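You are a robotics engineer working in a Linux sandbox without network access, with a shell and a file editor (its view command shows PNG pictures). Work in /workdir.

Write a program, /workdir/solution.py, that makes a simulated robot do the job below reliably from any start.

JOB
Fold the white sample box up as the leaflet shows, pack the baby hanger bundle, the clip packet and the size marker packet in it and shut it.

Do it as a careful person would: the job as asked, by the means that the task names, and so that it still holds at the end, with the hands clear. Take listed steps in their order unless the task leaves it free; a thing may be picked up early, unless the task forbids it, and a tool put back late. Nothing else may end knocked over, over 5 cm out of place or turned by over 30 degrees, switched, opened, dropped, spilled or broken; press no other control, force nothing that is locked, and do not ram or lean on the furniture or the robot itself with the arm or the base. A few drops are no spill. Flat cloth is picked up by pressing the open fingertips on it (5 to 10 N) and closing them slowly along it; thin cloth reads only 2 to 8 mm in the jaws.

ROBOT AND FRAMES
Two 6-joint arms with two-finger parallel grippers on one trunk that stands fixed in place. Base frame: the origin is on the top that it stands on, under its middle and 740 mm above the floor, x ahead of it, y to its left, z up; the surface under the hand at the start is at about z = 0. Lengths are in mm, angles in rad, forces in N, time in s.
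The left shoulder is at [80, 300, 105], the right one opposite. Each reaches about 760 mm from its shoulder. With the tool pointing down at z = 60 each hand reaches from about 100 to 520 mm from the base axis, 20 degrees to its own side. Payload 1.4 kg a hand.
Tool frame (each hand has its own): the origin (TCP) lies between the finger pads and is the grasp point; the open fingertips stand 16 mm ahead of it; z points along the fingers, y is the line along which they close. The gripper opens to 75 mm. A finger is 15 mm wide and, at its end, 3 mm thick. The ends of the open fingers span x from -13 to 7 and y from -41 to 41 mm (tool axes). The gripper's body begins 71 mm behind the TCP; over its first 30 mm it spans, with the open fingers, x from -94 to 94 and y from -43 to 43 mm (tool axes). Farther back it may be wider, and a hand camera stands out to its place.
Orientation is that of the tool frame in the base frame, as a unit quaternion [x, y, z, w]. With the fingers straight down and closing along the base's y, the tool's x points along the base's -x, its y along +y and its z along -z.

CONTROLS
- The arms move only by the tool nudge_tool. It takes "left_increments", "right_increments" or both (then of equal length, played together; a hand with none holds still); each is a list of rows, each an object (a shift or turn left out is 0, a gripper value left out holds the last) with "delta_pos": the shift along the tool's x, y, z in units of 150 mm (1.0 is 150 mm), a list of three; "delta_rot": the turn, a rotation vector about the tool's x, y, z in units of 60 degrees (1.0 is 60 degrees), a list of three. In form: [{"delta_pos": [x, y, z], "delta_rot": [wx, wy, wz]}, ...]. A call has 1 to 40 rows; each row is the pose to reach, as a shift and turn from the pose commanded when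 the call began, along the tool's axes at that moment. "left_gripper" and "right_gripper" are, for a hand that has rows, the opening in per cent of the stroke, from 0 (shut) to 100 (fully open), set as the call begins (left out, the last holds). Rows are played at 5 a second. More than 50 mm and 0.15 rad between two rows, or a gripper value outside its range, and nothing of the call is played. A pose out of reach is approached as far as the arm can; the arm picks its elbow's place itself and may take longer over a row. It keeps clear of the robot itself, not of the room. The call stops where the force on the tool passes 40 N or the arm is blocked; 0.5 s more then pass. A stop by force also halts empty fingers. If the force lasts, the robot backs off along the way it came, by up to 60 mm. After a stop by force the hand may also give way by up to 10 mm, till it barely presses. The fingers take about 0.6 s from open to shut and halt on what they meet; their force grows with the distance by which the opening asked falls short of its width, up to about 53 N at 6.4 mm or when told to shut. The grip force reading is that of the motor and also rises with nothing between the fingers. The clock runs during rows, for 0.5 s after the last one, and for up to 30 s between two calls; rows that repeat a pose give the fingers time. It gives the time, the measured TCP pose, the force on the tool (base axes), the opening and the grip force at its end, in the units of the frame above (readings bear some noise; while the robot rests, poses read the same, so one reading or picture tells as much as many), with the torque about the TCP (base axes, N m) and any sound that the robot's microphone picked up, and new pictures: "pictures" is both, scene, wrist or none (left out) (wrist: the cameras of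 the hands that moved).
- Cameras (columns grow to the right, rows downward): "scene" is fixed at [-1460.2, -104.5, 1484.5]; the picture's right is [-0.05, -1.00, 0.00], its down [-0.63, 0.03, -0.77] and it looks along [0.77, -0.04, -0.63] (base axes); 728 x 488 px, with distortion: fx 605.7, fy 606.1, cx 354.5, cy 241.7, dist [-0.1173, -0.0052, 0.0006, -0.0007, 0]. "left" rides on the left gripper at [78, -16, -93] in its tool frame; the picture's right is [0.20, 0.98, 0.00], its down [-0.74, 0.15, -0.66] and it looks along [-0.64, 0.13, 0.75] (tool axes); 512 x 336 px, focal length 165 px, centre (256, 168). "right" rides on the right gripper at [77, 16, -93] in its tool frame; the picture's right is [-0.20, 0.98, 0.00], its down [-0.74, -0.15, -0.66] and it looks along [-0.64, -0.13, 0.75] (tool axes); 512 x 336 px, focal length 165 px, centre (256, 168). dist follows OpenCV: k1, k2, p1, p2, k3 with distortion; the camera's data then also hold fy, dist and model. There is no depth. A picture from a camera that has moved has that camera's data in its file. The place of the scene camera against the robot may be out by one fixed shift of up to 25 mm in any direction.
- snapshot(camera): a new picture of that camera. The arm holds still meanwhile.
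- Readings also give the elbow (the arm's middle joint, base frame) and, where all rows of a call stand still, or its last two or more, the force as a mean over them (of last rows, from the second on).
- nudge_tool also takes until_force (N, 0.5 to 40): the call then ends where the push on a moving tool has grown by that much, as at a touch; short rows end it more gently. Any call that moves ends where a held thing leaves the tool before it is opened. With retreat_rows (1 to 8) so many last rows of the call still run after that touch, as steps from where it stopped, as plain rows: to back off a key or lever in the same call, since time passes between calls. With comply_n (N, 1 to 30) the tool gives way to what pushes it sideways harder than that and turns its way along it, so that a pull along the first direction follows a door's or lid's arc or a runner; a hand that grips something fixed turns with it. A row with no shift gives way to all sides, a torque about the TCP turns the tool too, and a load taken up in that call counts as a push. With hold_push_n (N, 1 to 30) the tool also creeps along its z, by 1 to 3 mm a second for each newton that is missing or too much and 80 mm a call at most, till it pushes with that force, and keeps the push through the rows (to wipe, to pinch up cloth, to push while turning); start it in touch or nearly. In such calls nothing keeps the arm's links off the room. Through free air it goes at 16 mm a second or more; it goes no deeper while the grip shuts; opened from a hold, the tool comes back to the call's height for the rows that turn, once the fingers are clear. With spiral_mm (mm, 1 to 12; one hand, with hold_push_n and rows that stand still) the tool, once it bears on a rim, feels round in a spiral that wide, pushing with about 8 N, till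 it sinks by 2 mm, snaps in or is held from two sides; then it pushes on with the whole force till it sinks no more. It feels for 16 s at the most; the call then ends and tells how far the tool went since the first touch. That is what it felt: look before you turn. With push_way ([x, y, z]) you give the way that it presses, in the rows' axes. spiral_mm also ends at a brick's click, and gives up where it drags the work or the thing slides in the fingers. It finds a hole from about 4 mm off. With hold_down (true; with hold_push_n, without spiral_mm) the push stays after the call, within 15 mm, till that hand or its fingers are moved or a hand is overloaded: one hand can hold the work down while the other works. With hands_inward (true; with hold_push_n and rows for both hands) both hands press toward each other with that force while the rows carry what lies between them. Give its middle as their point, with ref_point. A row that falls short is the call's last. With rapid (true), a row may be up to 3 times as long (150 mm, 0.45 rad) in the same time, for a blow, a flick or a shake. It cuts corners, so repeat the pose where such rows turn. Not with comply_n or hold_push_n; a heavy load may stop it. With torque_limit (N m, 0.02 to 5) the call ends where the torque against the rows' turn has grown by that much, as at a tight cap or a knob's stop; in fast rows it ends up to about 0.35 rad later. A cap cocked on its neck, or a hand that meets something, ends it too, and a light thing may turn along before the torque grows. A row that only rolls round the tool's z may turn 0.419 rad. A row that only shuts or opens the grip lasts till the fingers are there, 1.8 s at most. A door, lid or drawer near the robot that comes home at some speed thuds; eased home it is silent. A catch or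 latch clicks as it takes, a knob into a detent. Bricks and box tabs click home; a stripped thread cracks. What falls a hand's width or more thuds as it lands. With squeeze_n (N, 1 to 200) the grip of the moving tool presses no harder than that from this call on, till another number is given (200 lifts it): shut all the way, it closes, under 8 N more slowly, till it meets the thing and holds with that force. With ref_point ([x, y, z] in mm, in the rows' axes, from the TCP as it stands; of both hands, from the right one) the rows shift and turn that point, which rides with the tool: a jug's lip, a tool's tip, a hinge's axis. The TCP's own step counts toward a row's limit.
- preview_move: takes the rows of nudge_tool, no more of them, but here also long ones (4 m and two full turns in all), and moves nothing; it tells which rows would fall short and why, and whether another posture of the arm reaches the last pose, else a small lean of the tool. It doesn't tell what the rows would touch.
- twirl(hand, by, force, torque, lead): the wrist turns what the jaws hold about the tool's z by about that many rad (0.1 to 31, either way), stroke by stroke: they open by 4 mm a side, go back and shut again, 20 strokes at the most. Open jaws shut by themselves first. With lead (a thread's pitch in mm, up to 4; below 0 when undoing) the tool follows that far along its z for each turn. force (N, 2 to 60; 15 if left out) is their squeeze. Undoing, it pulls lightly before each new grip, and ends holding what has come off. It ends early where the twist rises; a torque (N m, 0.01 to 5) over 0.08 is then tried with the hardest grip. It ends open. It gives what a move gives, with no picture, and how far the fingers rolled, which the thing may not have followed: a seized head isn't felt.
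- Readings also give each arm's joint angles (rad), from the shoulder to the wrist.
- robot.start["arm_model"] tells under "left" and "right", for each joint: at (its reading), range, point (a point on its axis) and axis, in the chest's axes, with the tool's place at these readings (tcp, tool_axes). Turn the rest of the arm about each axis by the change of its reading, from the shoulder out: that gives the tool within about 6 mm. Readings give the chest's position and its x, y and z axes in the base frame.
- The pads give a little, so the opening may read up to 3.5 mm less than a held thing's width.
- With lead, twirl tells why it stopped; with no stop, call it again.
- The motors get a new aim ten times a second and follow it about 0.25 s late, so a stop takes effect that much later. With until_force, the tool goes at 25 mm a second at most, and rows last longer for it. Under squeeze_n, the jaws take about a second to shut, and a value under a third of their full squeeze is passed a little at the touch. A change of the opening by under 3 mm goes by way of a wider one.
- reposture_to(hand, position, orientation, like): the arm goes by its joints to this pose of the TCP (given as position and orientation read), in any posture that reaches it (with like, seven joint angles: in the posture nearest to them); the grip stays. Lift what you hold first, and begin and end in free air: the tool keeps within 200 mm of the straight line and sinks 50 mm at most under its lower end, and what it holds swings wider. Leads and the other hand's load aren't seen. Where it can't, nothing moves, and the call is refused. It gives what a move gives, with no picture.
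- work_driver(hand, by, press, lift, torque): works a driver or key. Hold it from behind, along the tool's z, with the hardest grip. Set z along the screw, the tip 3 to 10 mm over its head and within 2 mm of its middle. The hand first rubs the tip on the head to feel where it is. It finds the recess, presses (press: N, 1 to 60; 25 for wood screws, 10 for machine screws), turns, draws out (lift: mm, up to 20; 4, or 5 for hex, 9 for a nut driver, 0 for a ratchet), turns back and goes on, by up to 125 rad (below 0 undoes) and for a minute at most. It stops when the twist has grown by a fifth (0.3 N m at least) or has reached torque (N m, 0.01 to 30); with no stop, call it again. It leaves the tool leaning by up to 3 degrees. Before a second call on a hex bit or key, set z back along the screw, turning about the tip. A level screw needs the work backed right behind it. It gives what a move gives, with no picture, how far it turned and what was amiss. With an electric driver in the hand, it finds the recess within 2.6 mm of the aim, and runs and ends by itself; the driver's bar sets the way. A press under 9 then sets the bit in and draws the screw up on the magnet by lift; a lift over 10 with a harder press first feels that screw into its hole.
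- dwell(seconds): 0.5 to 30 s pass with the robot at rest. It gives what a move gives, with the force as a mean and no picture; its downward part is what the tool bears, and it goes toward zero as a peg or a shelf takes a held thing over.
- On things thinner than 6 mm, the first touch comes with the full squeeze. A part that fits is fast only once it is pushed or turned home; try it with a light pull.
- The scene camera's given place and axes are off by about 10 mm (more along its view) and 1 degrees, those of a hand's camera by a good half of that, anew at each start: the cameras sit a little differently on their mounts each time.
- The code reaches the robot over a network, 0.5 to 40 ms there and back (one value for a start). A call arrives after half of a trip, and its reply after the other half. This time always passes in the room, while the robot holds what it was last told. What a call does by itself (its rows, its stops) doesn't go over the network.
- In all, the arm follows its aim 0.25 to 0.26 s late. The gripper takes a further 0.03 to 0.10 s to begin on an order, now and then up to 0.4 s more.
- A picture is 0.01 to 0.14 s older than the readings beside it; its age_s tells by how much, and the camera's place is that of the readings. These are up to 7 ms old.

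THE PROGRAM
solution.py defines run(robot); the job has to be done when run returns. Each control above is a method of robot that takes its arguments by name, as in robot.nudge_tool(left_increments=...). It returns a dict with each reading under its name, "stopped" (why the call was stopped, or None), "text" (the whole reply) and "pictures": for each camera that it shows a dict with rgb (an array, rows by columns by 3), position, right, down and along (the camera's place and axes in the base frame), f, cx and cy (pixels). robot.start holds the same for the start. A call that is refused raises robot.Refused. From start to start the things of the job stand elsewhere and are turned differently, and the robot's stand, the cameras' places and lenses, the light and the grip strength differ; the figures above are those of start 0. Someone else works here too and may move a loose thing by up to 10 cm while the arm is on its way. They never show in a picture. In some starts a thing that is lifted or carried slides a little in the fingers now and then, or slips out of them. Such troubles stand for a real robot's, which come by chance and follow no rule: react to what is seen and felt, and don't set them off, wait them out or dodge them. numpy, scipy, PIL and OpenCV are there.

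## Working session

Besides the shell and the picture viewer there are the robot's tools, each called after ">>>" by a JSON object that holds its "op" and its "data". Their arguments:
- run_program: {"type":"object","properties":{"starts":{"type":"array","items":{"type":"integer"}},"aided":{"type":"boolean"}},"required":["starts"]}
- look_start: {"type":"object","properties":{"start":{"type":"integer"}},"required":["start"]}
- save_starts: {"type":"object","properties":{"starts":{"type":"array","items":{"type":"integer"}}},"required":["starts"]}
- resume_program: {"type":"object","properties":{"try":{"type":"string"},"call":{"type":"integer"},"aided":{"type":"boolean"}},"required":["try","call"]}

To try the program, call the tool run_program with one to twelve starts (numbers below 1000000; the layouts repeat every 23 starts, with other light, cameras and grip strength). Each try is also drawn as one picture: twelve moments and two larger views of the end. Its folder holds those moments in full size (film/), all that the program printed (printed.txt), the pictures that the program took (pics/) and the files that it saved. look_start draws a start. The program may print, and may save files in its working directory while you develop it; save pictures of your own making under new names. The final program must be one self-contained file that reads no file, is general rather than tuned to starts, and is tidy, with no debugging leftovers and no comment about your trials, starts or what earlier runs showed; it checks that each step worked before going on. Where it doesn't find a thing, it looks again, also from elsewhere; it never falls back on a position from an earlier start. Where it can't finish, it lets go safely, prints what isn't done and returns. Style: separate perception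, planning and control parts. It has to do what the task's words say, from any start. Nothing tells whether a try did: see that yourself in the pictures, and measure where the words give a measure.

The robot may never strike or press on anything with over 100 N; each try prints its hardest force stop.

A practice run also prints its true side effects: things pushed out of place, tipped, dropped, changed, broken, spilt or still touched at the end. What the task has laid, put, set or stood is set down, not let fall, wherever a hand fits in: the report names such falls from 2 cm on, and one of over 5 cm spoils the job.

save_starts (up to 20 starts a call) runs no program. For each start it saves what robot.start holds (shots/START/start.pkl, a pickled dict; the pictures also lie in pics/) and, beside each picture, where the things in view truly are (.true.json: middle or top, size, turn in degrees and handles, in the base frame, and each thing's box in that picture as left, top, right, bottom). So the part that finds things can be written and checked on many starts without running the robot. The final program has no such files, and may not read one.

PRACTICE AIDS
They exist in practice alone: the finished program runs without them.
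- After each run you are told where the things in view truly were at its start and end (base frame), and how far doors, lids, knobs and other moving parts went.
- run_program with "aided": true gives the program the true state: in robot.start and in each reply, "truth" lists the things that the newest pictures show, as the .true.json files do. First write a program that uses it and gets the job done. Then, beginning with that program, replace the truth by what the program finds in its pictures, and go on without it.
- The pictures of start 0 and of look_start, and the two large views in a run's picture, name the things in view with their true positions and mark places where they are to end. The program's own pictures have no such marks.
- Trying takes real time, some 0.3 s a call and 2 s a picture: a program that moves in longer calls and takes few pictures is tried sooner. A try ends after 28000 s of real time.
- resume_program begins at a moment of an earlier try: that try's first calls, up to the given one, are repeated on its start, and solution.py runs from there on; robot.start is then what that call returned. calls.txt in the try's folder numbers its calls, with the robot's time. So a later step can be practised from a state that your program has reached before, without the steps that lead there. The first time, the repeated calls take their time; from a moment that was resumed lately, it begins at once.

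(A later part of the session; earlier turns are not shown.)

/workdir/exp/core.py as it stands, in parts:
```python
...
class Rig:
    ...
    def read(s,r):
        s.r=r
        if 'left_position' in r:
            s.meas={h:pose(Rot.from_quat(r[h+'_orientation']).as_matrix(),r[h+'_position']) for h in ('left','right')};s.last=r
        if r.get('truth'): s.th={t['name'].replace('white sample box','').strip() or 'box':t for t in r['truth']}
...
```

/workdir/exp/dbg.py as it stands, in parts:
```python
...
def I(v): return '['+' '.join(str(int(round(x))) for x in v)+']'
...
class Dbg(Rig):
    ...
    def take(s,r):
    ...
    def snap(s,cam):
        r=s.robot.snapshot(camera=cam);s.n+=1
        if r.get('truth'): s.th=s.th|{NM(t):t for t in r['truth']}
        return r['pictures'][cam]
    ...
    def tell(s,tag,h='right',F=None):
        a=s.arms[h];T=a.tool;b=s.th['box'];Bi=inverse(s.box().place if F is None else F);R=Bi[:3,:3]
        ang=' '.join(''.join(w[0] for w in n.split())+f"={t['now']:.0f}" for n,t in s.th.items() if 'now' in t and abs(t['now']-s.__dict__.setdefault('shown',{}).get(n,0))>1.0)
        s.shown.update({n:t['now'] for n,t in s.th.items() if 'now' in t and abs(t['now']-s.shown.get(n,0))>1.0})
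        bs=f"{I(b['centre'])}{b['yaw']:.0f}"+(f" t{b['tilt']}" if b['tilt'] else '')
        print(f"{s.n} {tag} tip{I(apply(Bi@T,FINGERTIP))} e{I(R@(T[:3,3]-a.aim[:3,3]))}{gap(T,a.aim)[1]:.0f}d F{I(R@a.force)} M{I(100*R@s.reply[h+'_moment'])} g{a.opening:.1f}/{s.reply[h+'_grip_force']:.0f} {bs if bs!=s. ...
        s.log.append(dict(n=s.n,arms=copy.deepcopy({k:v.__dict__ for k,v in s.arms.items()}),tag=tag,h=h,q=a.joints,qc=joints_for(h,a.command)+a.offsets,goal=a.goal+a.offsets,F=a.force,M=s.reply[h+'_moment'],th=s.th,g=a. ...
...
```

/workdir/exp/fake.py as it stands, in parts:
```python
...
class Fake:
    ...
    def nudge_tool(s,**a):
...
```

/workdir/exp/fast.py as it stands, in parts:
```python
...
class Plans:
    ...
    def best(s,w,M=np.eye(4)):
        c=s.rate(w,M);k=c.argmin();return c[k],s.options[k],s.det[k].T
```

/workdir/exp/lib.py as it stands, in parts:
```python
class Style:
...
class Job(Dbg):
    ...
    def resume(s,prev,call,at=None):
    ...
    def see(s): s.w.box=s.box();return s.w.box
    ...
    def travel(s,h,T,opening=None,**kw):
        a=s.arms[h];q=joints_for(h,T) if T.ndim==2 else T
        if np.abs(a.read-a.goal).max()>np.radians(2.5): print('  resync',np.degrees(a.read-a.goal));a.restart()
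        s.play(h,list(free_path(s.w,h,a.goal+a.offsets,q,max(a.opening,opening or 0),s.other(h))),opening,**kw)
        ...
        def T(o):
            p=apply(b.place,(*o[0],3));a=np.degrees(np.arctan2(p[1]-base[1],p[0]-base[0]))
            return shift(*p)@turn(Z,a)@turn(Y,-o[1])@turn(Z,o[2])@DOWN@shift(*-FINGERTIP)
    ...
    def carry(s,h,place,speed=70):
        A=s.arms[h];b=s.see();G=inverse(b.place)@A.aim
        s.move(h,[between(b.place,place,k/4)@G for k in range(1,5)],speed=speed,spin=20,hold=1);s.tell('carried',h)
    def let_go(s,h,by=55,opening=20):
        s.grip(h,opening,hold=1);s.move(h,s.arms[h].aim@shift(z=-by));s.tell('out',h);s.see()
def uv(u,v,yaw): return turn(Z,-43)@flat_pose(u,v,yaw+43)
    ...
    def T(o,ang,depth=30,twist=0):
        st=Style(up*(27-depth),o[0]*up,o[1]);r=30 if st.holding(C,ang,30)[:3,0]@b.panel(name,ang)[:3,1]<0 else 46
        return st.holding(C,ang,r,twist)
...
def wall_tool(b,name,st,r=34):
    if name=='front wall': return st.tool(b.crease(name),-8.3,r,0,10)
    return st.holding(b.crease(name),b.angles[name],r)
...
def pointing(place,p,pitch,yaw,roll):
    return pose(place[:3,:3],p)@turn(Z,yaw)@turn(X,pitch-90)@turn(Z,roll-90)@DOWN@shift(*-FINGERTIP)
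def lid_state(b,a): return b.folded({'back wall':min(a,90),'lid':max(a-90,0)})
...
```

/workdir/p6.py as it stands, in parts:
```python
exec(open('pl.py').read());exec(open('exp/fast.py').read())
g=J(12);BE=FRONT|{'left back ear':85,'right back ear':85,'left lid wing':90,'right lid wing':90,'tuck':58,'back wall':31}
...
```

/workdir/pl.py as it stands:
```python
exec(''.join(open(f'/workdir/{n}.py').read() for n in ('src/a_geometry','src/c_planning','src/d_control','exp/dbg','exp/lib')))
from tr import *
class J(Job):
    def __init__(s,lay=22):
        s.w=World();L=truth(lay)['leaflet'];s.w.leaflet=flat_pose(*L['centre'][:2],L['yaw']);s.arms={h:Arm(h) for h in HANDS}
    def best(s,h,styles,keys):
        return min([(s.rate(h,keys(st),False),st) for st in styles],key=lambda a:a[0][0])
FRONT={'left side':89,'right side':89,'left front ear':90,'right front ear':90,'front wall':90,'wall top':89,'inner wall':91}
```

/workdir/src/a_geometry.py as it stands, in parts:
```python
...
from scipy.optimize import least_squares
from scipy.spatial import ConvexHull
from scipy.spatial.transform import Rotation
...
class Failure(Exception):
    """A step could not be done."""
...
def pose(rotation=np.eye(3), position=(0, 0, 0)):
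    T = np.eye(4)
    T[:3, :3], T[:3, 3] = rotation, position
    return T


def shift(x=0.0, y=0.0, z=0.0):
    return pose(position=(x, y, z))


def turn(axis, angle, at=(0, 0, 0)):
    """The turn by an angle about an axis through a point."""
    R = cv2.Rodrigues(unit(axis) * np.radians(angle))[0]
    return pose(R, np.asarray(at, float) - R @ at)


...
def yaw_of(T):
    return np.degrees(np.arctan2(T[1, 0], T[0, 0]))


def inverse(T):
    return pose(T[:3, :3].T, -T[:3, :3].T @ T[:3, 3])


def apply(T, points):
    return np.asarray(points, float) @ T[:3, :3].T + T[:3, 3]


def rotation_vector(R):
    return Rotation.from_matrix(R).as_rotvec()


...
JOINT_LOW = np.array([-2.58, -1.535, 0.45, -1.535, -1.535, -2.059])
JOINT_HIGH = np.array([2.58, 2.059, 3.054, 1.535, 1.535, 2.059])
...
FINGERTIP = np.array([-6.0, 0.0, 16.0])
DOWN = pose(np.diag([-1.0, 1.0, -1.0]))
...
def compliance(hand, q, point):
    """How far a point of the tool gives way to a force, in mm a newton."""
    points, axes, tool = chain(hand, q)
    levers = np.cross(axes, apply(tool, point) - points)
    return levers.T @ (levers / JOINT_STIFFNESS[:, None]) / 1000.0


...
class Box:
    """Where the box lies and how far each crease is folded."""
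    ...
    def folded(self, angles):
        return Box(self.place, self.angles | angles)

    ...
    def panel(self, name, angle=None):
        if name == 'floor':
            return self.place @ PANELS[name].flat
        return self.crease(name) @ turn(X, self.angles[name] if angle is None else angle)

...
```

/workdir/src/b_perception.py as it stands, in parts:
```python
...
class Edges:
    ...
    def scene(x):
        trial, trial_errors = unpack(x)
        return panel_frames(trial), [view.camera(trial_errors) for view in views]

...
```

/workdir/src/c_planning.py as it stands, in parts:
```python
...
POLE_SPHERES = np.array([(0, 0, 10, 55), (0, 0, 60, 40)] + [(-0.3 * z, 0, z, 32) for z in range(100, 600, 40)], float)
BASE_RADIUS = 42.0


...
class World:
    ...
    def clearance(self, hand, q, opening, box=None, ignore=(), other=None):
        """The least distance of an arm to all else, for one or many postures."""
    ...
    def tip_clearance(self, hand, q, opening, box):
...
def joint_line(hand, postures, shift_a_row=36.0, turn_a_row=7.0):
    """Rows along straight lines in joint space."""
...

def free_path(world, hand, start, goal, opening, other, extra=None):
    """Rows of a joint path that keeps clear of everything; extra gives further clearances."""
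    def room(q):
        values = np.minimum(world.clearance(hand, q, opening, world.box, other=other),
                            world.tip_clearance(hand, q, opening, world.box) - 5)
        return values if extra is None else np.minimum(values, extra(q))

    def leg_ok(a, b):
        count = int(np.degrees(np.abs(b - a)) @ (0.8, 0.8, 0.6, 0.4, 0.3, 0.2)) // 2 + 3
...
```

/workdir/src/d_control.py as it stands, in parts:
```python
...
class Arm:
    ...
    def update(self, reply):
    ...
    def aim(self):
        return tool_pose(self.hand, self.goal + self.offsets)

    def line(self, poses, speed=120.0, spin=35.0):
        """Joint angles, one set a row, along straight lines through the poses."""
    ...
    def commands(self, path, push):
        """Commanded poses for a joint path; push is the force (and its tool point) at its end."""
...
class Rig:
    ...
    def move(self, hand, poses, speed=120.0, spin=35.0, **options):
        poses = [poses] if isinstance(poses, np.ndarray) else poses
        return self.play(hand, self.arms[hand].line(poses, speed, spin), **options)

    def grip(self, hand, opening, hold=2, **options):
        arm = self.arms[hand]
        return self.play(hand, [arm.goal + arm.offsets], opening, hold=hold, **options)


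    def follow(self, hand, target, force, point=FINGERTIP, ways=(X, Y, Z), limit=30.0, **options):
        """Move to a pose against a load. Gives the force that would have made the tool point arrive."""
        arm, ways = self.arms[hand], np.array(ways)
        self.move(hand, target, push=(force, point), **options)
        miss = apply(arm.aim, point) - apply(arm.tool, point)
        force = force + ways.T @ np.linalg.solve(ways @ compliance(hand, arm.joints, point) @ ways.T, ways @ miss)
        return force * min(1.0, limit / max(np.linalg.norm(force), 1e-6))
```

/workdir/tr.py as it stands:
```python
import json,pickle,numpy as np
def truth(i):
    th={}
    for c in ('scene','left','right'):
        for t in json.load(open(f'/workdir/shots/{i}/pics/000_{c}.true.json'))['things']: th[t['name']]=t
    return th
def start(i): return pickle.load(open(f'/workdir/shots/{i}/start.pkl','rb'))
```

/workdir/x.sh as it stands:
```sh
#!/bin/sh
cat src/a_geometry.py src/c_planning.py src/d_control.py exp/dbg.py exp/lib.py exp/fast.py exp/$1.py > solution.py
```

```bash
cd /workdir && python3 - <<'E'
s=open('src/c_planning.py').read()
i=s.index('def free_path(')
s=s[:i]+'''def find_path(room, start, goal, wanted=18.0):
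    """Postures from start to goal between which room(postures) stays large: a roadmap that is checked lazily."""
    ends = np.array([start, goal])
    at_ends = room(ends) - 2

    def free(q):
        away = np.linalg.norm((q[:, None] - ends) * JOINT_LEVERS, axis=-1)
        return room(q) >= np.minimum((at_ends + 0.1 * away).min(1), wanted)

    def leg_free(a, b):
        return free(np.linspace(a, b, int(np.linalg.norm((b - a) * JOINT_LEVERS) / 12) + 3)).all()

    if leg_free(start, goal):
        return [start, goal]
    random = np.random.default_rng(0)
    for count in (300, 900, 2000):
        shares = random.choice([0, 0, 0.3, 0.5, 0.7, 1, 1], (count, 1))
        spread = random.choice([20, 50, 90, 140], (count, 1)) / JOINT_LEVERS * random.normal(size=(count, 6))
        nodes = np.clip(start * (1 - shares) + goal * shares + spread, JOINT_LOW + 0.08, JOINT_HIGH - 0.08)
        nodes = np.vstack([ends, nodes[free(nodes)]])
        lengths = distance_matrix(nodes * JOINT_LEVERS, nodes * JOINT_LEVERS)
        costs, good = lengths * (1 + lengths / 400), set()
        for _ in range(count // 2):
            before = dijkstra(costs, indices=1, return_predecessors=True)[1]
            route = [0]
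            while before[route[-1]] >= 0:
                route.append(before[route[-1]])
            for a, b in set(zip(route, route[1:])) - good:
                if leg_free(nodes[a], nodes[b]):
                    good.add((a, b))
                else:
                    costs[a, b] = costs[b, a] = 0
            if route[-1] != 1:
                break
            if good.issuperset(zip(route, route[1:])):
                path = [start]
                while len(route) > 1:
                    far = next(k for k in range(len(route) - 1, 0, -1) if k == 1 or leg_free(path[-1], nodes[route[k]]))
                    route = route[far:]
                    path.append(nodes[route[0]])
                return path
    return None


def free_path(world, hand, start, goal, opening, other):
    def room(q):
        return np.minimum(world.clearance(hand, q, opening, world.box, other=other),
                          world.tip_clearance(hand, q, opening, world.box) - 5)
    path = find_path(room, start, goal)
    if path is None:
        raise Failure(f'no free path for the {hand} arm')
    return joint_line(hand, path)
'''
s=s.replace("BASE_RADIUS = 42.0","BASE_RADIUS = 42.0\nJOINT_LEVERS = np.array([400.0, 380.0, 330.0, 200.0, 160.0, 90.0])")
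open('src/c_planning.py','w').write(s)
s=open('src/a_geometry.py').read()
s=s.replace("from scipy.spatial import ConvexHull","from scipy.sparse.csgraph import dijkstra\nfrom scipy.spatial import ConvexHull, distance_matrix")
open('src/a_geometry.py','w').write(s)
E
./x.sh x25 && python3 exp/fake.py 052_start12 -1 2>&1 | tail -20
```

```text
  choose left (0, 0, -90, 110, 110, 8, 20) cost 0.0 margin 17 clear 23 own 44
    F [ 0.   0.4 -0.5]
    F [-0.   0.6 -0.5]
    F [-0.  -0.3  0.1]
    F [ 0.   0.8 -0.1]
    F [0.  5.  0.2]
    F [-0.   4.9  1.2]
    F [0.  4.4 2.2]
    F [-0.   2.5  1.9]
    F [-0.   1.4  1.7]
    F [0.  0.9 1.5]
    F [-0.   0.6  1.5]
sim 21.800000000000004 cpu 3.103938102722168
```

>>> {"op": "resume_program", "data": {"try": "052_start12", "call": 469, "aided": true}}

```text
start 12: the program ran to its end; ended at 1067 s after 17 calls; force stops 0; side effects: samples lid is still touched; picture: runs/053_start12/film.png
truly, at the start (base frame, mm): white sample box middle [320.0, -315.0, 2.0], turned 53.0 degrees; baby hanger bundle middle [210.0, 102.0, 8.0], turned 49.0 degrees; white sample box inside top [319.0, -314.0, 3.0], turned 53.0 degrees; clip packet middle [310.0, 314.0, 9.0], turned -21.0 degrees; size marker packet middle [537.0, -549.0, 9.0], turned -139.0 degrees; white sample box right side middle [405.0, -203.0, 2.0], turned to 0.0 degrees (shut 90.0, open 0.0); white sample box front wall middle [417.0, -388.0, 2.0], turned to -0.0 degrees (shut 90.0, open 0.0); white sample box right front ear middle [499.0, -274.0, 2.0], turned to -0.0 degrees (shut 90.0, open 0.0); white sample box wall top middle [443.0, -408.0, 2.0], turned to -0.0 degrees (shut 90.0, open 0.0); white sample box inner wall middle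 [468.0, -427.0, 2.0], turned to -0.0 degrees (shut 90.0, open 0.0); white sample box back wall middle [224.0, -242.0, 2.0], turned to -0.0 degrees (shut 90.0, open 0.0); white sample box right back ear middle [311.0, -132.0, 2.0], turned to 0.0 degrees (shut 90.0, open 0.0); leaflet middle [572.0, -137.0, 133.0], turned -34.0 degrees; white sample box left side middle [236.0, -427.0, 2.0], turned to 0.0 degrees (shut 90.0, open 0.0); white sample box left front ear middle [330.0, -498.0, 2.0], turned to -0.0 degrees (shut 90.0, open 0.0); white sample box left back ear middle [142.0, -356.0, 2.0], turned to 0.0 degrees (shut 90.0, open 0.0)
truly, at the end (base frame, mm): white sample box middle [419.0, -514.0, 2.0], turned 28.0 degrees; baby hanger bundle middle [210.0, 102.0, 8.0], turned 49.0 degrees; white sample box inside top [418.0, -513.0, 3.0], turned 28.0 degrees; clip packet middle [310.0, 314.0, 9.0], turned -21.0 degrees; size marker packet middle [559.0, -602.0, 9.0], turned -133.0 degrees; white sample box lid middle [337.0, -361.0, 120.0], turned to 10.8 degrees (shut 90.0, open 0.0); white sample box wall top middle [460.0, -592.0, 60.0], turned to 83.8 degrees (shut 90.0, open 0.0); white sample box back wall middle [367.0, -417.0, 24.0], turned to 49.0 degrees (shut 90.0, open 0.0); white sample box inner wall middle [458.0, -589.0, 32.0], turned to 95.4 degrees (shut 90.0, open 0.0); white sample box front wall middle [462.0, -595.0, 31.0], turned to 89.5 degrees (shut 90.0, open 0.0); white sample box right lid wing middle [440.0, -327.0, 135.0], turned to 89.6 degrees (shut 90.0, open 0.0); white sample box left lid wing middle [253.0, -427.0, 135.0], turned to 94.7 degrees (shut 90.0, open 0.0); white sample box right side middle [517.0, -462.0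, 31.0], turned to 89.1 degrees (shut 90.0, open 0.0); white sample box right back ear middle [449.0, -396.0, 31.0], turned to 86.3 degrees (shut 90.0, open 0.0); white sample box lid flap middle [322.0, -333.0, 217.0], turned to 57.0 degrees (shut 90.0, open 0.0); white sample box left side middle [320.0, -567.0, 31.0], turned to 89.1 degrees (shut 90.0, open 0.0)
truly, parts that move: white sample box right side turns from 90 (shut) to 0 (open) degrees: 0 at the start, 0 to 90 on the way, 89.1 at the end; white sample box front wall turns from 90 (shut) to 0 (open) degrees: -0 at the start, -0 to 90.4 on the way, 89.5 at the end; white sample box right front ear turns from 90 (shut) to 0 (open) degrees: -0 at the start, -0 to -0 on the way, -0 at the end; white sample box wall top turns from 90 (shut) to 0 (open) degrees: -0 at the start, -0 to 88.4 on the way, 83.8 at the end; white sample box inner wall turns from 90 (shut) to 0 (open) degrees: -0 at the start, -0 to 95.4 on the way, 95.4 at the end; white sample box back wall turns from 90 (shut) to 0 (open) degrees: -0 at the start, -0.5 to 90.4 on the way, 49 at the end; white sample box right back ear turns from 90 (shut) to 0 (open) degrees: 0 at the start, 0 to 90.1 on the way, 86.3 at the end; white sample box left side turns from 90 (shut) to 0 (open) degrees: 0 at the start, 0 to 89.1 on the way, 89.1 at the end
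470 s tip[23 -88 28] e[0 -3 -7]0d F[2 -6 -1] M[-6 2 7] g8.8/50 [339 -369 4]30 iw=95 fw=90 wt=85 lfe=90 rs=89 ls=89 bw=32 rlw=90 rbe=85 lbe=86 t=58 llw=95 rfe=90
  choose left (0, 0, -90, 110, 110, 8, 20) cost 0.0 margin 17 clear 23 own 44
471 behind tip[-4 245 64] e[-3 1 -6]1d F[0 2 -2] M[11 5 -2] g0.0/39 [339 -367 4]30 
472 lid36.5 tip[-3 227 96] e[-2 1 -4]0d F[0 1 -4] M[-6 12 6] g0.0/39  bw=35
    F [-0.  -0.3  0.4]
473 lid50 tip[-2 200 121] e[-1 0 -8]0d F[0 0 -4] M[-5 9 4] g0.0/39 [339 -368 3]30 bw=46
    F [-0.  -1.   0.8]
474 lid65 tip[-2 164 155] e[0 1 1]1d F[2 7 0] M[-5 7 2] g0.0/39 [340 -367 3]30 l=2 bw=63 rbe=88
    F [ 0.  -1.2  0.6]
475 lid80 tip[-2 122 168] e[0 0 1]1d F[1 8 0] M[-10 6 5] g0.0/39 [340 -368 3]30 t1 l=4 bw=78 rbe=89
    F [ 0.  -1.4  0.2]
476 lid92 tip[-3 89 171] e[0 0 1]1d F[1 8 1] M[-8 7 6] g0.0/39 [341 -368 3]30 t1 l=6 bw=90
    F [-0.  -1.1 -0. ]
477 lid104 tip[-3 71 168] e[0 2 1]1d F[2 10 0] M[-5 5 3] g0.0/38 [343 -370 3]30 t1 l=15 rbe=90
    F [-0.  -3.2 -0.8]
478 lid116 tip[-4 47 159] e[-1 0 0]1d F[1 9 1] M[-10 -6 3] g0.0/38  l=30
    F [-0.  -2.8 -1.4]
481 away tip[17 -152 80] e[3 -3 1]1d F[-3 6 -3] M[-4 0 -4] g29.5/0 [352 -391 2]29 l=18 wt=84 lbe=90
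482 lid128 tip[-3 93 133] e[-2 2 -14]2d F[2 11 0] M[-8 -6 6] g0.0/38 [372 -426 1]29 l=17 bw=82
    F [-0.  -0.9 -0.7]
483 lid140 tip[-5 160 119] e[-2 3 -12]2d F[2 12 0] M[-11 -6 -4] g0.0/38 [411 -499 2]28 l=11 bw=52
    F [0.  0.1 0.1]
484 lid150 tip[-4 159 116] e[-2 1 0]0d F[1 9 1] M[-6 -5 2] g0.0/38 [416 -510 2]28 
    F [0.  0.  0.1]
485 lid157 tip[-4 158 103] e[-1 2 -1]0d F[2 12 0] M[-8 -6 1] g0.0/39 [419 -514 2]28 bw=49 rbe=86
    F [0.  0.1 0.1]
486 end tip[16 -8 80] e[1 0 1]0d F[-2 7 -3] M[-6 3 -7] g29.5/0
```

```bash
cd /workdir
cat > p8.py <<'E'
exec(open('pl.py').read());exec(open('exp/fast.py').read())
g=J(22);BE=FRONT|{'left back ear':85,'right back ear':85,'left lid wing':90,'right lid wing':90,'tuck':58,'back wall':31}
b=Box(np.eye(4),BE);P=b.place;a0=31
def TL(o,a,off=1.5):
    x,yaw,roll,p0,p1=o;k=np.clip((a-a0)/(135-a0),0,1)
    return pointing(P,apply(lid_state(b,a).panel('tuck'),(x,18,-off)),p0+(p1-p0)*k,yaw,roll)
L=Plans('left',list(itertools.product((20,50),(0,-15),(-100,-70,70,100),(15,30,45),(30,40,50))),lambda o:[(TL(o,a0,22),0,b)]+[(TL(o,a),0,lid_state(b,a)) for a in (a0,60,90,118,135)])
ig=['front wall','inner wall','wall top','left front ear','right front ear']
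G=Plans('right',[Style(a,l,f) for a in (-60,-30,0,30,60) for l in (-45,-30,-15,0,15,30,45) for f in (0,1)],lambda st:[(wall_tool(b,'front wall',st),10,lid_state(b,a),ig) for a in (a0,60,90,118)]+[(shift(y=-30)@wall_tool(b,'front wall',st,72),30,lid_state(b,118),ig)])
NOSE=np.array([7.,0,8])
def TR(o,a,th,tilt,off=1.5):
    x,l,r=o[:3];return shift(*apply(lid_state(b,a).folded({'tuck':th}).panel('tuck'),(x,32,-off)))@turn(X,tilt)@turn(Y,l)@turn(Z,r-90)@DOWN@shift(*-NOSE)
R=Plans('right',list(itertools.product((-60,-35),(-20,-10,0,10,20),(-30,0,30,-90,90),(-10,-25,-40),(6,12))),lambda o:[(TR(o,135,58,o[3],20),0,lid_state(b,135)),(TR(o,135,58,o[3]),0,lid_state(b,135)),(TR(o,158,58,0),0,lid_state(b,158)),(TR(o,158,110,o[4]),0,lid_state(b,158),['tuck','lid'],(Y*7,NOSE)),(TR(o,170,104,o[4]),0,lid_state(b,170),['tuck','lid'],(Y*7,NOSE))])
S=Plans('left',list(itertools.product((-30,0),(20,30,45),(0,-15),(-90,90))),lambda o:[(pointing(P,(o[0],y,40),*o[1:]),0,lid_state(b,150)) for y in (110,93)])
for yaw in (25,35,45):
  for u,v in ((360,-10),(390,-10),(420,-10),(450,-10),(390,-35),(420,-35),(450,-35)):
    M=uv(u,v,yaw);print(yaw,u,v,' '.join(('%.1f%s'%p.best(g.w,M)[:2]).replace(', ',',') for p in (L,G,R,S)))
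E
python3 p8.py
```

```text
25 360 -10 0.4(20,0,100,45,40) 0.1(s60 l30 f1) 0.2(-35,-20,30,-10,6) 0.0(-30,20,0,90)
25 390 -10 0.4(50,0,100,45,40) 0.0(s30 l45 f1) 0.1(-35,-10,30,-25,6) 0.0(-30,20,0,-90)
25 420 -10 0.5(20,0,70,30,30) 0.0(s30 l45 f1) 0.1(-35,-10,30,-25,6) 0.0(-30,20,0,-90)
25 450 -10 1.1(20,-15,-100,30,30) 0.0(s30 l45 f1) 0.2(-60,-20,30,-10,6) 0.0(-30,20,0,90)
25 390 -35 0.4(20,-15,-100,45,40) 0.0(s30 l45 f1) 0.2(-35,-10,30,-25,6) 0.0(-30,20,0,-90)
25 420 -35 0.6(20,0,-100,30,30) 0.0(s30 l45 f1) 0.2(-35,-20,30,-10,6) 0.0(-30,20,0,-90)
25 450 -35 1090.0(20,0,-100,15,30) 0.0(s30 l45 f1) 0.2(-35,-20,30,-10,6) 0.0(-30,20,0,-90)
35 360 -10 0.3(50,0,-70,30,40) 0.0(s30 l45 f1) 0.2(-35,-10,30,-25,6) 0.0(-30,20,0,90)
35 390 -10 0.3(50,0,-100,30,40) 0.0(s30 l45 f1) 0.2(-35,-20,30,-10,6) 0.0(-30,20,0,90)
35 420 -10 0.5(50,0,-70,30,30) 0.0(s30 l45 f1) 0.2(-35,-20,30,-10,6) 0.0(-30,20,0,-90)
35 450 -10 0.5(20,-15,-100,30,30) 0.0(s30 l45 f1) 0.2(-35,-20,30,-10,6) 0.0(-30,20,0,-90)
35 390 -35 0.3(20,-15,-100,30,40) 0.0(s30 l45 f1) 0.2(-35,-20,30,-25,6) 0.0(-30,20,0,90)
35 420 -35 0.5(20,-15,-100,30,30) 0.0(s30 l45 f1) 0.2(-35,-20,30,-10,6) 0.0(-30,20,0,-90)
35 450 -35 0.7(50,-15,-100,30,30) 0.0(s30 l45 f1) 0.2(-35,-20,30,-10,6) 0.0(-30,20,0,-90)
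45 360 -10 9.9(50,-15,-70,15,40) 0.0(s30 l45 f1) 0.2(-35,-20,30,-10,6) 0.0(0,30,0,-90)
45 390 -10 1.3(50,-15,-100,45,40) 0.0(s30 l45 f1) 0.2(-35,-20,30,-10,6) 0.0(-30,20,0,-90)
45 420 -10 0.7(50,-15,-70,45,30) 0.0(s30 l45 f1) 0.2(-35,-20,30,-10,6) 0.0(-30,20,-15,-90)
45 450 -10 0.5(50,-15,-100,30,30) 0.0(s30 l45 f1) 0.3(-35,-20,90,-10,6) 0.0(-30,20,-15,-90)
45 390 -35 8.1(50,-15,-70,45,30) 1.1(s30 l45 f1) 0.2(-35,-20,30,-25,6) 0.0(0,20,0,-90)
45 420 -35 0.7(50,-15,-70,45,30) 0.9(s30 l45 f1) 0.3(-35,-20,30,-25,6) 0.0(0,20,-15,-90)
45 450 -35 0.7(50,-15,-100,45,30) 0.8(s30 l45 f1) 0.4(-35,-20,90,-10,6) 0.0(0,20,-15,-90)
```

```bash
cd /workdir && cat >> exp/lib.py <<'E'
NOSE=np.array([7.,0,8])
def both(s,moves,hold=1):
    rows={h:s.arms[h].commands(p,push) for h,(p,push) in moves.items()};n=max(map(len,rows.values()))+hold;o={}
    for h,r in rows.items():
        r+=r[-1:]*(n-len(r));steps=[inverse(s.arms[h].command)@T for T in r]
        o[h+'_increments']=[{'delta_pos':(T[:3,3]/150).tolist(),'delta_rot':(np.degrees(rotation_vector(T[:3,:3]))/60).tolist()} for T in steps]
    s.take(s.robot.nudge_tool(**o))
    for h,r in rows.items(): s.arms[h].command=r[-1]
def best(s,h,options,keys):
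    c,o,det=Plans(h,options,keys).best(s.w);print('  best',h,o,'%.1f'%c,'m',I(det[0]),'c',I(det[1]));return o
def close_a(s):
    b=s.see();a0=b.angles['back wall'];P=b.place;L,R=s.arms['left'],s.arms['right']
    ig=['front wall','inner wall','wall top','left front ear','right front ear']
    st=best(s,'right',[Style(a,l,f) for a in (-60,-30,0,30) for l in (-45,-30,-15,0,15,30,45) for f in (0,1)],lambda st:[(wall_tool(b,'front wall',st),10,lid_state(b,a),ig) for a in (a0,60,90,118)]+[(shift(*-30*P[:3,1])@wall_tool(b,'front wall',st,72),30,lid_state(b,118),ig)])
    s.travel('right',wall_tool(b,'front wall',st,80),36,squeeze_n=200);s.move('right',wall_tool(b,'front wall',st),speed=60);s.grip('right',0,hold=5,squeeze_n=25);s.tell('grip')
    b=s.see();P=b.place
    def TL(o,a,off=1.5):
        x,yaw,roll,p0,p1=o;k=np.clip((a-a0)/(135-a0),0,1)
        return pointing(P,apply(lid_state(b,a).panel('tuck'),(x,18,-off)),p0+(p1-p0)*k,yaw,roll)
    h='left';o=best(s,h,list(itertools.product((20,35),(0,-15),(-100,-70,70,100),(15,30,45),(30,40,50))),lambda o:[(TL(o,a0,22),0,b)]+[(TL(o,a),0,lid_state(b,a)) for a in (a0,60,90,118,135)])
    s.travel(h,TL(o,a0,22),0,squeeze_n=200);s.tell('behind',h);F=np.zeros(3)
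    def go(angles,F):
        for a in angles:
            n=lid_state(b,a).panel('tuck')[:3,2]
            F=s.follow(h,TL(o,a),n*np.dot(F,n),ways=(n,),speed=90,limit=5,hold=1);s.tell(f'lid{a}',h);print('    F',P[:3,:3].T@F)
        return F
    F=go((a0+5,50,65,80,92,104,112,118),F)
    s.grip('right',30,hold=1,squeeze_n=200);s.move('right',[R.aim@shift(z=-25),shift(*(-P[:3,1]*30))@wall_tool(b,'front wall',st,72)]);s.tell('away')
    F=go((127,135),F);s.snap('scene');s.tell('a')
def close_b(s):
    b=s.see();P=b.place;L,R=s.arms['left'],s.arms['right'];a1=b.angles['back wall']+b.angles['lid'];t0=b.angles['tuck'];h='right';Rm=P[:3,:3]
    def TR(o,a,th,tilt,off=1.5,dy=0):
        x,l,r=o[:3];return pose(Rm,apply(lid_state(b,a).folded({'tuck':th}).panel('tuck'),(x,32,-off))+Rm[:,1]*dy)@turn(X,tilt)@turn(Y,l)@turn(Z,r-90)@DOWN@shift(*-NOSE)
    o=best(s,h,list(itertools.product((-50,-35),(-30,-20,-10,0),(-30,0,30),(-10,-25),(12,))),lambda o:[(TR(o,a1,t0,o[3],20),0,lid_state(b,a1)),(TR(o,a1,t0,o[3]),0,lid_state(b,a1)),(TR(o,158,t0,0),0,lid_state(b,158)),(TR(o,158,110,o[4]),0,lid_state(b,158),['tuck','lid'],(Rm[:,1]*7,NOSE)),(TR(o,170,104,o[4]),0,lid_state(b,170),['tuck','lid'],(Rm[:,1]*7,NOSE))])
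    s.travel(h,TR(o,a1,t0,o[3],22),0);s.tell('above');n=b.panel('tuck')[:3,2]
    F=s.follow(h,TR(o,a1+3,t0,o[3]),n*1.5,NOSE,ways=(n,),speed=50,limit=4,hold=1);s.tell('on')
    s.move('left',shift(*-n*30)@L.aim);s.tell('off','left');s.w.box=lid_state(b,a1+3)
    ol=best(s,'left',list(itertools.product((o[0],),(20,30,45),(0,-15),(-90,90))),lambda o:[(pointing(P,apply(P,(o[0],y,38)),*o[1:]),0,s.w.box) for y in (115,93)])
    SL=lambda y:pointing(P,apply(P,(ol[0],y,38)),*ol[1:])
    s.travel('left',SL(118));s.move('left',SL(94),speed=50,hold=1);s.tell('stop','left')
    for a in (148,158):
        n=lid_state(b,a).panel('tuck')[:3,2]
        F=s.follow(h,TR(o,a,t0,o[3]*(158-a)/23),-Z*abs(F[2]),NOSE,ways=(Z,),speed=60,limit=4,hold=1);s.tell(f'a{a}');print('    F',Rm.T@F)
    ways=np.array([Rm[:,1],Z])
    for a,th,tilt in ((158,72,4),(158,86,8),(158,100,12),(158,112,12),(158,112,12),(164,108,12),(170,104,12)):
        dy=(apply(inverse(P)@L.tool,FINGERTIP)[1]-93)
        path=R.line([TR(o,a,th,tilt,dy=dy)],40,25);path+=path[-1:]*(3-len(path))
        both(s,{'right':(path,(F,NOSE)),'left':([L.goal+L.offsets]*3,(-Rm[:,1]*max(0,F@Rm[:,1]-1),FINGERTIP))})
        dy=(apply(inverse(P)@L.tool,FINGERTIP)[1]-93);miss=apply(TR(o,a,th,tilt,dy=dy),NOSE)-apply(R.tool,NOSE)
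        F=F+ways.T@np.linalg.solve(ways@compliance(h,R.joints,NOSE)@ways.T,ways@miss);s.tell(f'a{a} t{th}');print('    F',Rm.T@F,'dy %.1f'%dy)
    s.snap('scene');s.tell('b')
E
cat > exp/x25.py <<'E'
def main(robot):
    g=Job(robot);g.resume('052_start12',469);h='right';A=g.arms[h];s=g;g.tell('s')
    s.carry(h,uv(390,-15,33));s.grip(h,30,hold=1);s.move(h,A.aim@shift(z=-50))
    close_a(s);close_b(s)
E
./x.sh x25 && python3 exp/fake.py 052_start12 -1 2>&1 | grep -v '  F'
```

```text
  best right (s30 l45 f1) 0.0 m [45 45 45 45 39] c [27 27 27 23 37]
  best left (20, 0, -100, 15, 30) 1090.0 m [0 0 0 0 0 0] c [0 0 0 0 0 0]
FAIL the left hand cannot reach where it is needed
sim 24.1 cpu 1.9481642246246338
```

```bash
cd /workdir && python3 - <<'E'
s=open('exp/lib.py').read()
s=s.replace("speed=speed,spin=20,hold=1);s.tell('carried',h)","speed=speed,spin=20,hold=1);s.tell('carried',h)\n        if type(s.robot).__name__=='Fake': s.th['box'].update(centre=list(place[:3,3]),yaw=yaw_of(place))")
s=s.replace("F=go((127,135),F);s.snap('scene');s.tell('a')","F=go((127,135),F);s.snap('scene');s.tell('a')\n    if type(s.robot).__name__=='Fake': s.th['back wall']['now']=90;s.th['lid']['now']=45")
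open('exp/lib.py','w').write(s)
E
./x.sh x25 && python3 exp/fake.py 052_start12 -1 2>&1 | grep -v '  F'
```

```text
  best right (s30 l45 f1) 0.0 m [32 32 32 32 41] c [27 27 27 23 37]
  best left (35, 0, -100, 30, 40) 0.4 m [27 29 35 30 28 10] c [25 20 26 22 14 10]
  best right (-35, -20, 30, -10, 12) 0.2 m [12 16 25 12 19] c [37 18 17 47 12]
  resync [ 0.1  3.7 -1.8  0.6 -0.7 -0.4]
FAIL the left hand cannot reach where it is needed
sim 35.7 cpu 2.886918067932129
```

```bash
cd /workdir && sed -i 's/    except Failure as e: print(.FAIL.,e)/    except Failure as e:\n        import traceback;print("FAIL",e,[(f.name,f.lineno) for f in traceback.extract_tb(e.__traceback__)][2:])/' exp/dbg.py && ./x.sh x25 && python3 exp/fake.py 052_start12 -1 2>&1 | tail -1; grep -n "s.move('left',shift" solution.py | cut -c1-80
```

```text
sim 35.7 cpu 2.4514267444610596
964:    s.move('left',shift(*-n*30)@L.aim);s.tell('off','left');s.w.box=lid_stat
```

```bash
cd /workdir && sed -i "s/s.move('left',shift(\*-n\*30)@L.aim)/s.move('left',shift(*(Z*22+Rm[:,1]*25))@L.aim)/" exp/lib.py && ./x.sh x25 && python3 exp/fake.py 052_start12 -1 2>&1 | grep -v '  F' | tail -4
```

```text
  best right (-35, -20, 30, -10, 12) 0.2 m [12 16 25 12 19] c [37 18 17 47 12]
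  resync [ 0.1  3.7 -1.8  0.6 -0.7 -0.4]
  best left (-35, 20, 0, 90) 0.0 m [20 20] c [28 24]
sim 64.99999999999996 cpu 4.297191619873047
```

>>> {"op": "resume_program", "data": {"try": "052_start12", "call": 469, "aided": true}}

```text
start 12: the program ran to its end; ended at 1097 s after 36 calls; force stops 0; side effects: samples back is still touched; samples flap is still touched; picture: runs/054_start12/film.png
truly, at the start (base frame, mm): white sample box middle [320.0, -315.0, 2.0], turned 53.0 degrees; baby hanger bundle middle [210.0, 102.0, 8.0], turned 49.0 degrees; white sample box inside top [319.0, -314.0, 3.0], turned 53.0 degrees; clip packet middle [310.0, 314.0, 9.0], turned -21.0 degrees; size marker packet middle [537.0, -549.0, 9.0], turned -139.0 degrees; white sample box right side middle [405.0, -203.0, 2.0], turned to 0.0 degrees (shut 90.0, open 0.0); white sample box front wall middle [417.0, -388.0, 2.0], turned to -0.0 degrees (shut 90.0, open 0.0); white sample box right front ear middle [499.0, -274.0, 2.0], turned to -0.0 degrees (shut 90.0, open 0.0); white sample box wall top middle [443.0, -408.0, 2.0], turned to -0.0 degrees (shut 90.0, open 0.0); white sample box inner wall middle [468.0, -427.0, 2.0], turned to -0.0 degrees (shut 90.0, open 0.0); white sample box back wall middle [224.0, -242.0, 2.0], turned to -0.0 degrees (shut 90.0, open 0.0); white sample box right back ear middle [311.0, -132.0, 2.0], turned to 0.0 degrees (shut 90.0, open 0.0); leaflet middle [572.0, -137.0, 133.0], turned -34.0 degrees; white sample box left side middle [236.0, -427.0, 2.0], turned to 0.0 degrees (shut 90.0, open 0.0); white sample box left front ear middle [330.0, -498.0, 2.0], turned to -0.0 degrees (shut 90.0, open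 0.0); white sample box left back ear middle [142.0, -356.0, 2.0], turned to 0.0 degrees (shut 90.0, open 0.0)
truly, at the end (base frame, mm): white sample box middle [286.0, -269.0, 2.0], turned 25.0 degrees; baby hanger bundle middle [210.0, 102.0, 8.0], turned 49.0 degrees; white sample box inside top [285.0, -268.0, 3.0], turned 25.0 degrees; clip packet middle [310.0, 314.0, 9.0], turned -21.0 degrees; size marker packet middle [559.0, -602.0, 9.0], turned -133.0 degrees; white sample box back wall middle [242.0, -176.0, 29.0], turned to 68.1 degrees (shut 90.0, open 0.0); white sample box wall top middle [323.0, -349.0, 60.0], turned to 82.5 degrees (shut 90.0, open 0.0); white sample box inner wall middle [322.0, -346.0, 32.0], turned to 96.7 degrees (shut 90.0, open 0.0); white sample box front wall middle [325.0, -352.0, 31.0], turned to 89.6 degrees (shut 90.0, open 0.0); white sample box left back ear middle [173.0, -223.0, 31.0], turned to 88.1 degrees (shut 90.0, open 0.0); white sample box left front ear middle [248.0, -384.0, 31.0], turned to 89.6 degrees (shut 90.0, open 0.0); white sample box right back ear middle [323.0, -153.0, 31.0], turned to 88.1 degrees (shut 90.0, open 0.0); white sample box lid middle [257.0, -209.0, 128.0], turned to 54.5 degrees (shut 90.0, open 0.0); white sample box left side middle [184.0, -316.0, 31.0], turned to 89.1 degrees (shut 90.0, open 0.0); white sample box lid flap middle [285.0, -267.0, 185.0], turned to 99.1 degrees (shut 90.0, open 0.0); white sample box left lid wing middle [171.0, -272.0, 119.0], turned to 94.7 degrees (shut 90.0, open 0.0)
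truly, parts that move: white sample box right side turns from 90 (shut) to 0 (open) degrees: 0 at the start, 0 to 89.1 on the way, 89.1 at the end; white sample box front wall turns from 90 (shut) to 0 (open) degrees: -0 at the start, -0 to 89.8 on the way, 89.6 at the end; white sample box right front ear turns from 90 (shut) to 0 (open) degrees: -0 at the start, -0 to -0 on the way, -0 at the end; white sample box wall top turns from 90 (shut) to 0 (open) degrees: -0 at the start, -0 to 85.4 on the way, 82.5 at the end; white sample box inner wall turns from 90 (shut) to 0 (open) degrees: -0 at the start, -0 to 96.7 on the way, 96.7 at the end; white sample box back wall turns from 90 (shut) to 0 (open) degrees: -0 at the start, -0 to 90.4 on the way, 68.1 at the end; white sample box right back ear turns from 90 (shut) to 0 (open) degrees: 0 at the start, 0 to 90 on the way, 88.1 at the end; white sample box left side turns from 90 (shut) to 0 (open) degrees: 0 at the start, 0 to 89.1 on the way, 89.1 at the end
] M[-6 0 8] g0.0/38  l=3 lbe=88 bw=66
    F [-0.   1.8  1.1]
481 lid80 tip[33 121 246] e[-2 0 3]0d F[1 7 -4] M[-9 -1 6] g0.0/38  l=6 bw=78
    F [-0.   0.9  1. ]
482 lid92 tip[33 71 248] e[-1 -1 4]1d F[1 7 -4] M[-7 6 6] g0.0/39  l=7 lbe=90 bw=88
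    F [-0.   0.3  0.6]
483 lid104 tip[32 35 242] e[-2 0 7]1d F[1 8 -4] M[-3 5 10] g0.0/39  l=15 bw=90
    F [ 0.  -0.1 -0.2]
484 lid112 tip[32 11 233] e[-2 0 8]1d F[1 8 -2] M[1 1 6] g0.0/38  l=23
    F [ 0.  -0.2 -0.9]
485 lid118 tip[34 -8 220] e[-1 -1 4]1d F[2 8 -2] M[2 2 4] g0.0/38  l=32
    F [ 0.  -0.1 -1.3]
487 away tip[-40 -104 68] e[-2 -1 -6]0d F[-1 3 -2] M[-2 -1 3] g30.3/0 [287 -288 2]37 wt=83 rbe=90
488 lid127 tip[31 -24 203] e[0 1 5]1d F[3 12 -2] M[1 4 4] g0.0/38 [286 -281 2]33 t=48 l=41
    F [ 0.   0.1 -1.7]
489 lid135 tip[30 -55 171] e[-1 2 -9]1d F[0 9 -2] M[4 1 7] g0.0/38 [282 -262 2]26 t=46 l=55
    F [ 0.   0.2 -0.9]
490 a tip[-27 -136 67] e[-2 -2 -6]1d F[-2 3 -2] M[-8 -3 0] g30.3/0  
  best right (-35, -10, 30, -10, 12) 0.2 m [13 16 20 11 18] c [37 19 19 47 13]
491 above tip[-26 -102 165] e[1 -3 -3]2d F[-1 0 -2] M[0 -5 8] g0.3/39  
492 on tip[-30 -100 135] e[-3 0 -4]1d F[3 -3 4] M[6 4 1] g0.3/38  t=61 l=57
493 off tip[28 -37 190] e[-3 -5 -11]1d F[-1 -8 2] M[1 3 1] g0.0/39  t=59
  best left (-35, 20, 0, -90) 0.0 m [35 35] c [28 24]
495 stop tip[-37 96 35] e[-2 2 -2]1d F[0 5 2] M[-8 8 7] g0.0/39  
496 a148 tip[-27 -102 135] e[0 -3 -4]1d F[-1 3 -3] M[-7 -1 -9] g0.3/39  t=62
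    F [0.  0.  2.2]
497 a158 tip[-28 -114 99] e[-1 -3 -7]0d F[0 1 2] M[4 7 -3] g0.3/38 [282 -261 2]26 t=64 l=65
    F [0.  0.  2.8]
498 a158 t72 tip[-25 -106 95] e[3 -5 1]2d F[1 0 3] M[1 14 -4] g0.3/39 [282 -260 2]26 t=75
    F [-0.   0.9  1.9] dy 3.1
499 a158 t86 tip[-26 -95 88] e[2 -1 0]1d F[0 -1 2] M[-10 5 -5] g0.3/39  bw=88 t=89
    F [0.  1.1 2. ] dy 3.0
500 a158 t100 tip[-27 -68 86] e[-1 9 2]2d F[-1 1 2] M[-6 3 -6] g0.3/39 [285 -268 2]25 bw=70 lbe=88 rbe=88 l=47 t=64
    F [ 0.  -0.6  2.2] dy 2.9
501 a158 t112 tip[-24 -66 84] e[1 4 1]1d F[1 -5 2] M[13 9 7] g0.3/39 [285 -269 2]25 bw=68 l=49 t=69
    F [ 0.  -1.5  2.4] dy 2.7
502 a158 t112 tip[-22 -69 83] e[3 1 -1]1d F[1 -3 2] M[13 -2 11] g0.3/38  t=70
    F [ 0.  -1.8  3.1] dy 2.5
503 a164 t108 tip[-20 -77 69] e[5 -2 2]2d F[0 -1 4] M[28 -1 2] g0.3/38 [286 -269 2]25 l=53 t=82
    F [ 0.  -1.   1.3] dy 2.5
504 a170 t104 tip[-24 -75 51] e[2 3 2]1d F[0 -1 5] M[24 14 4] g0.3/38  l=54 t=99
    F [ 0.  -1.3  0.2] dy 2.5
505 b tip[-24 -75 51] e[2 3 2]1d F[0 -1 5] M[24 14 4] g0.3/38
```

```bash
cd /workdir && head -16 runs/054_start12/printed.txt | cut -c1-170; ls runs/054_start12/pics; python3 -c "
from PIL import Image
import glob
fs=sorted(glob.glob('runs/054_start12/pics/*scene.png'))[-2:]
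ims=[Image.open(f).crop((170,60,500,360)).resize((660,600),Image.LANCZOS) for f in fs]
m=Image.new('RGB',(1320,600));[m.paste(im,(660*i,0)) for i,im in enumerate(ims)];m.save('v/a.png')"
```

```text
470 s tip[23 -88 28] e[0 -3 -7]0d F[2 -6 -1] M[-6 2 7] g8.8/50 [339 -369 4]30 iw=95 fw=90 wt=85 lfe=90 rs=89 ls=89 bw=32 rlw=90 rbe=85 lbe=86 t=58 llw=95 rfe=90
471 carried tip[22 -88 32] e[1 -5 -4]1d F[3 -4 0] M[-7 1 4] g8.8/50 [278 -277 8]33 t1 
  best right (s30 l45 f1) 0.0 m [32 32 32 32 42] c [27 27 27 23 38]
476 grip tip[-29 -88 31] e[1 -2 -5]0d F[0 0 4] M[7 35 -5] g8.8/31 [279 -278 2]33 iw=97 wt=84 l=-2
  best left (35, -15, -100, 45, 40) 0.4 m [31 28 22 17 16 15] c [28 11 22 24 17 12]
477 behind tip[36 316 134] e[1 3 -3]1d F[0 -2 3] M[10 1 -2] g0.0/39  
478 lid35.9 tip[35 282 146] e[0 2 -9]2d F[0 4 -1] M[5 -5 9] g0.0/38  bw=37
    F [ 0.  -0.6 -0. ]
479 lid50 tip[34 237 191] e[0 -1 -6]1d F[0 5 -4] M[-7 4 7] g0.0/38 [280 -279 2]33 l=1 bw=52
    F [-0.   0.8  0.2]
480 lid65 tip[35 183 223] e[0 0 -4]1d F[0 5 -3] M[-6 0 8] g0.0/38  l=3 lbe=88 bw=66
    F [-0.   1.8  1.1]
481 lid80 tip[33 121 246] e[-2 0 3]0d F[1 7 -4] M[-9 -1 6] g0.0/38  l=6 bw=78
    F [-0.   0.9  1. ]
482 lid92 tip[33 71 248] e[-1 -1 4]1d F[1 7 -4] M[-7 6 6] g0.0/39  l=7 lbe=90 bw=88
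    F [-0.   0.3  0.6]
546_scene.json
546_scene.png
547_scene.json
547_scene.png
567_scene.json
567_scene.png
582_scene.json
582_scene.png
```

View /workdir/v/a.png

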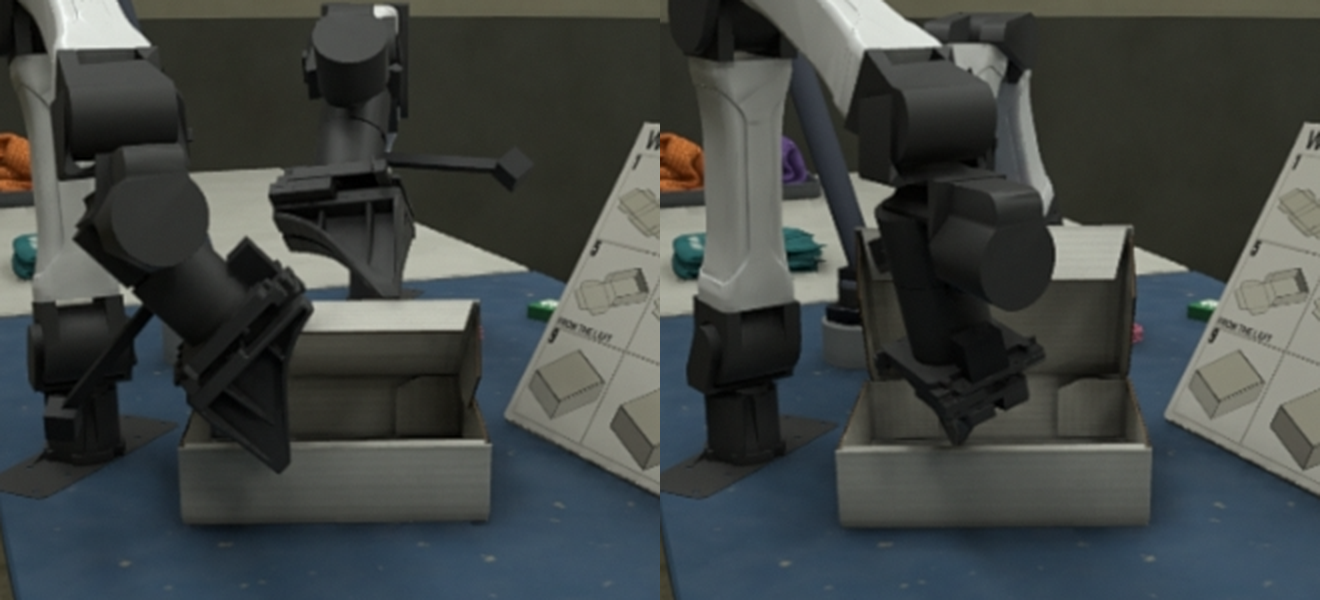

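```bash
cd /workdir
python3 - <<'E'
s=open('exp/lib.py').read()
s=s.replace("s.move('right',[R.aim@shift(z=-25),shift(*(-P[:3,1]*30))@wall_tool(b,'front wall',st,72)])","s.move('right',[wall_tool(b,'front wall',st,72),shift(*(-P[:3,1]*110))@wall_tool(b,'front wall',st,72)])")
s=s.replace("""list(itertools.product((o[0],),(20,30,45),(0,-15),(-90,90))),lambda o:[(pointing(P,apply(P,(o[0],y,38)),*o[1:]),0,s.w.box) for y in (115,93)])""","""list(itertools.product((-15,),(58,65),(0,),(0,))),lambda o:[(pointing(P,apply(P,(o[0],y,40)),*o[1:]),70,s.w.box) for y in (125,105)])""")
s=s.replace("SL=lambda y:pointing(P,apply(P,(ol[0],y,38)),*ol[1:])","SL=lambda y:pointing(P,apply(P,(ol[0],y,40)),*ol[1:])")
s=s.replace("s.travel('left',SL(118));s.move('left',SL(94),speed=50,hold=1)","s.travel('left',SL(125),70);s.move('left',SL(96),speed=50,hold=1)")
s=s.replace("[1]-93)","[1]-96)")
open('exp/lib.py','w').write(s)
E
./x.sh x25 && python3 exp/fake.py 052_start12 -1 2>&1 | grep -v '  F' | tail -4
```

```text
  best right (-35, -20, 30, -10, 12) 0.2 m [12 16 25 12 19] c [37 18 17 47 12]
  resync [-0.3  3.5 -2.2  0.9  0.6 -1.5]
  best left (-15, 58, 0, 0) 0.1 m [54 52] c [28 15]
sim 62.99999999999995 cpu 3.5185720920562744
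```

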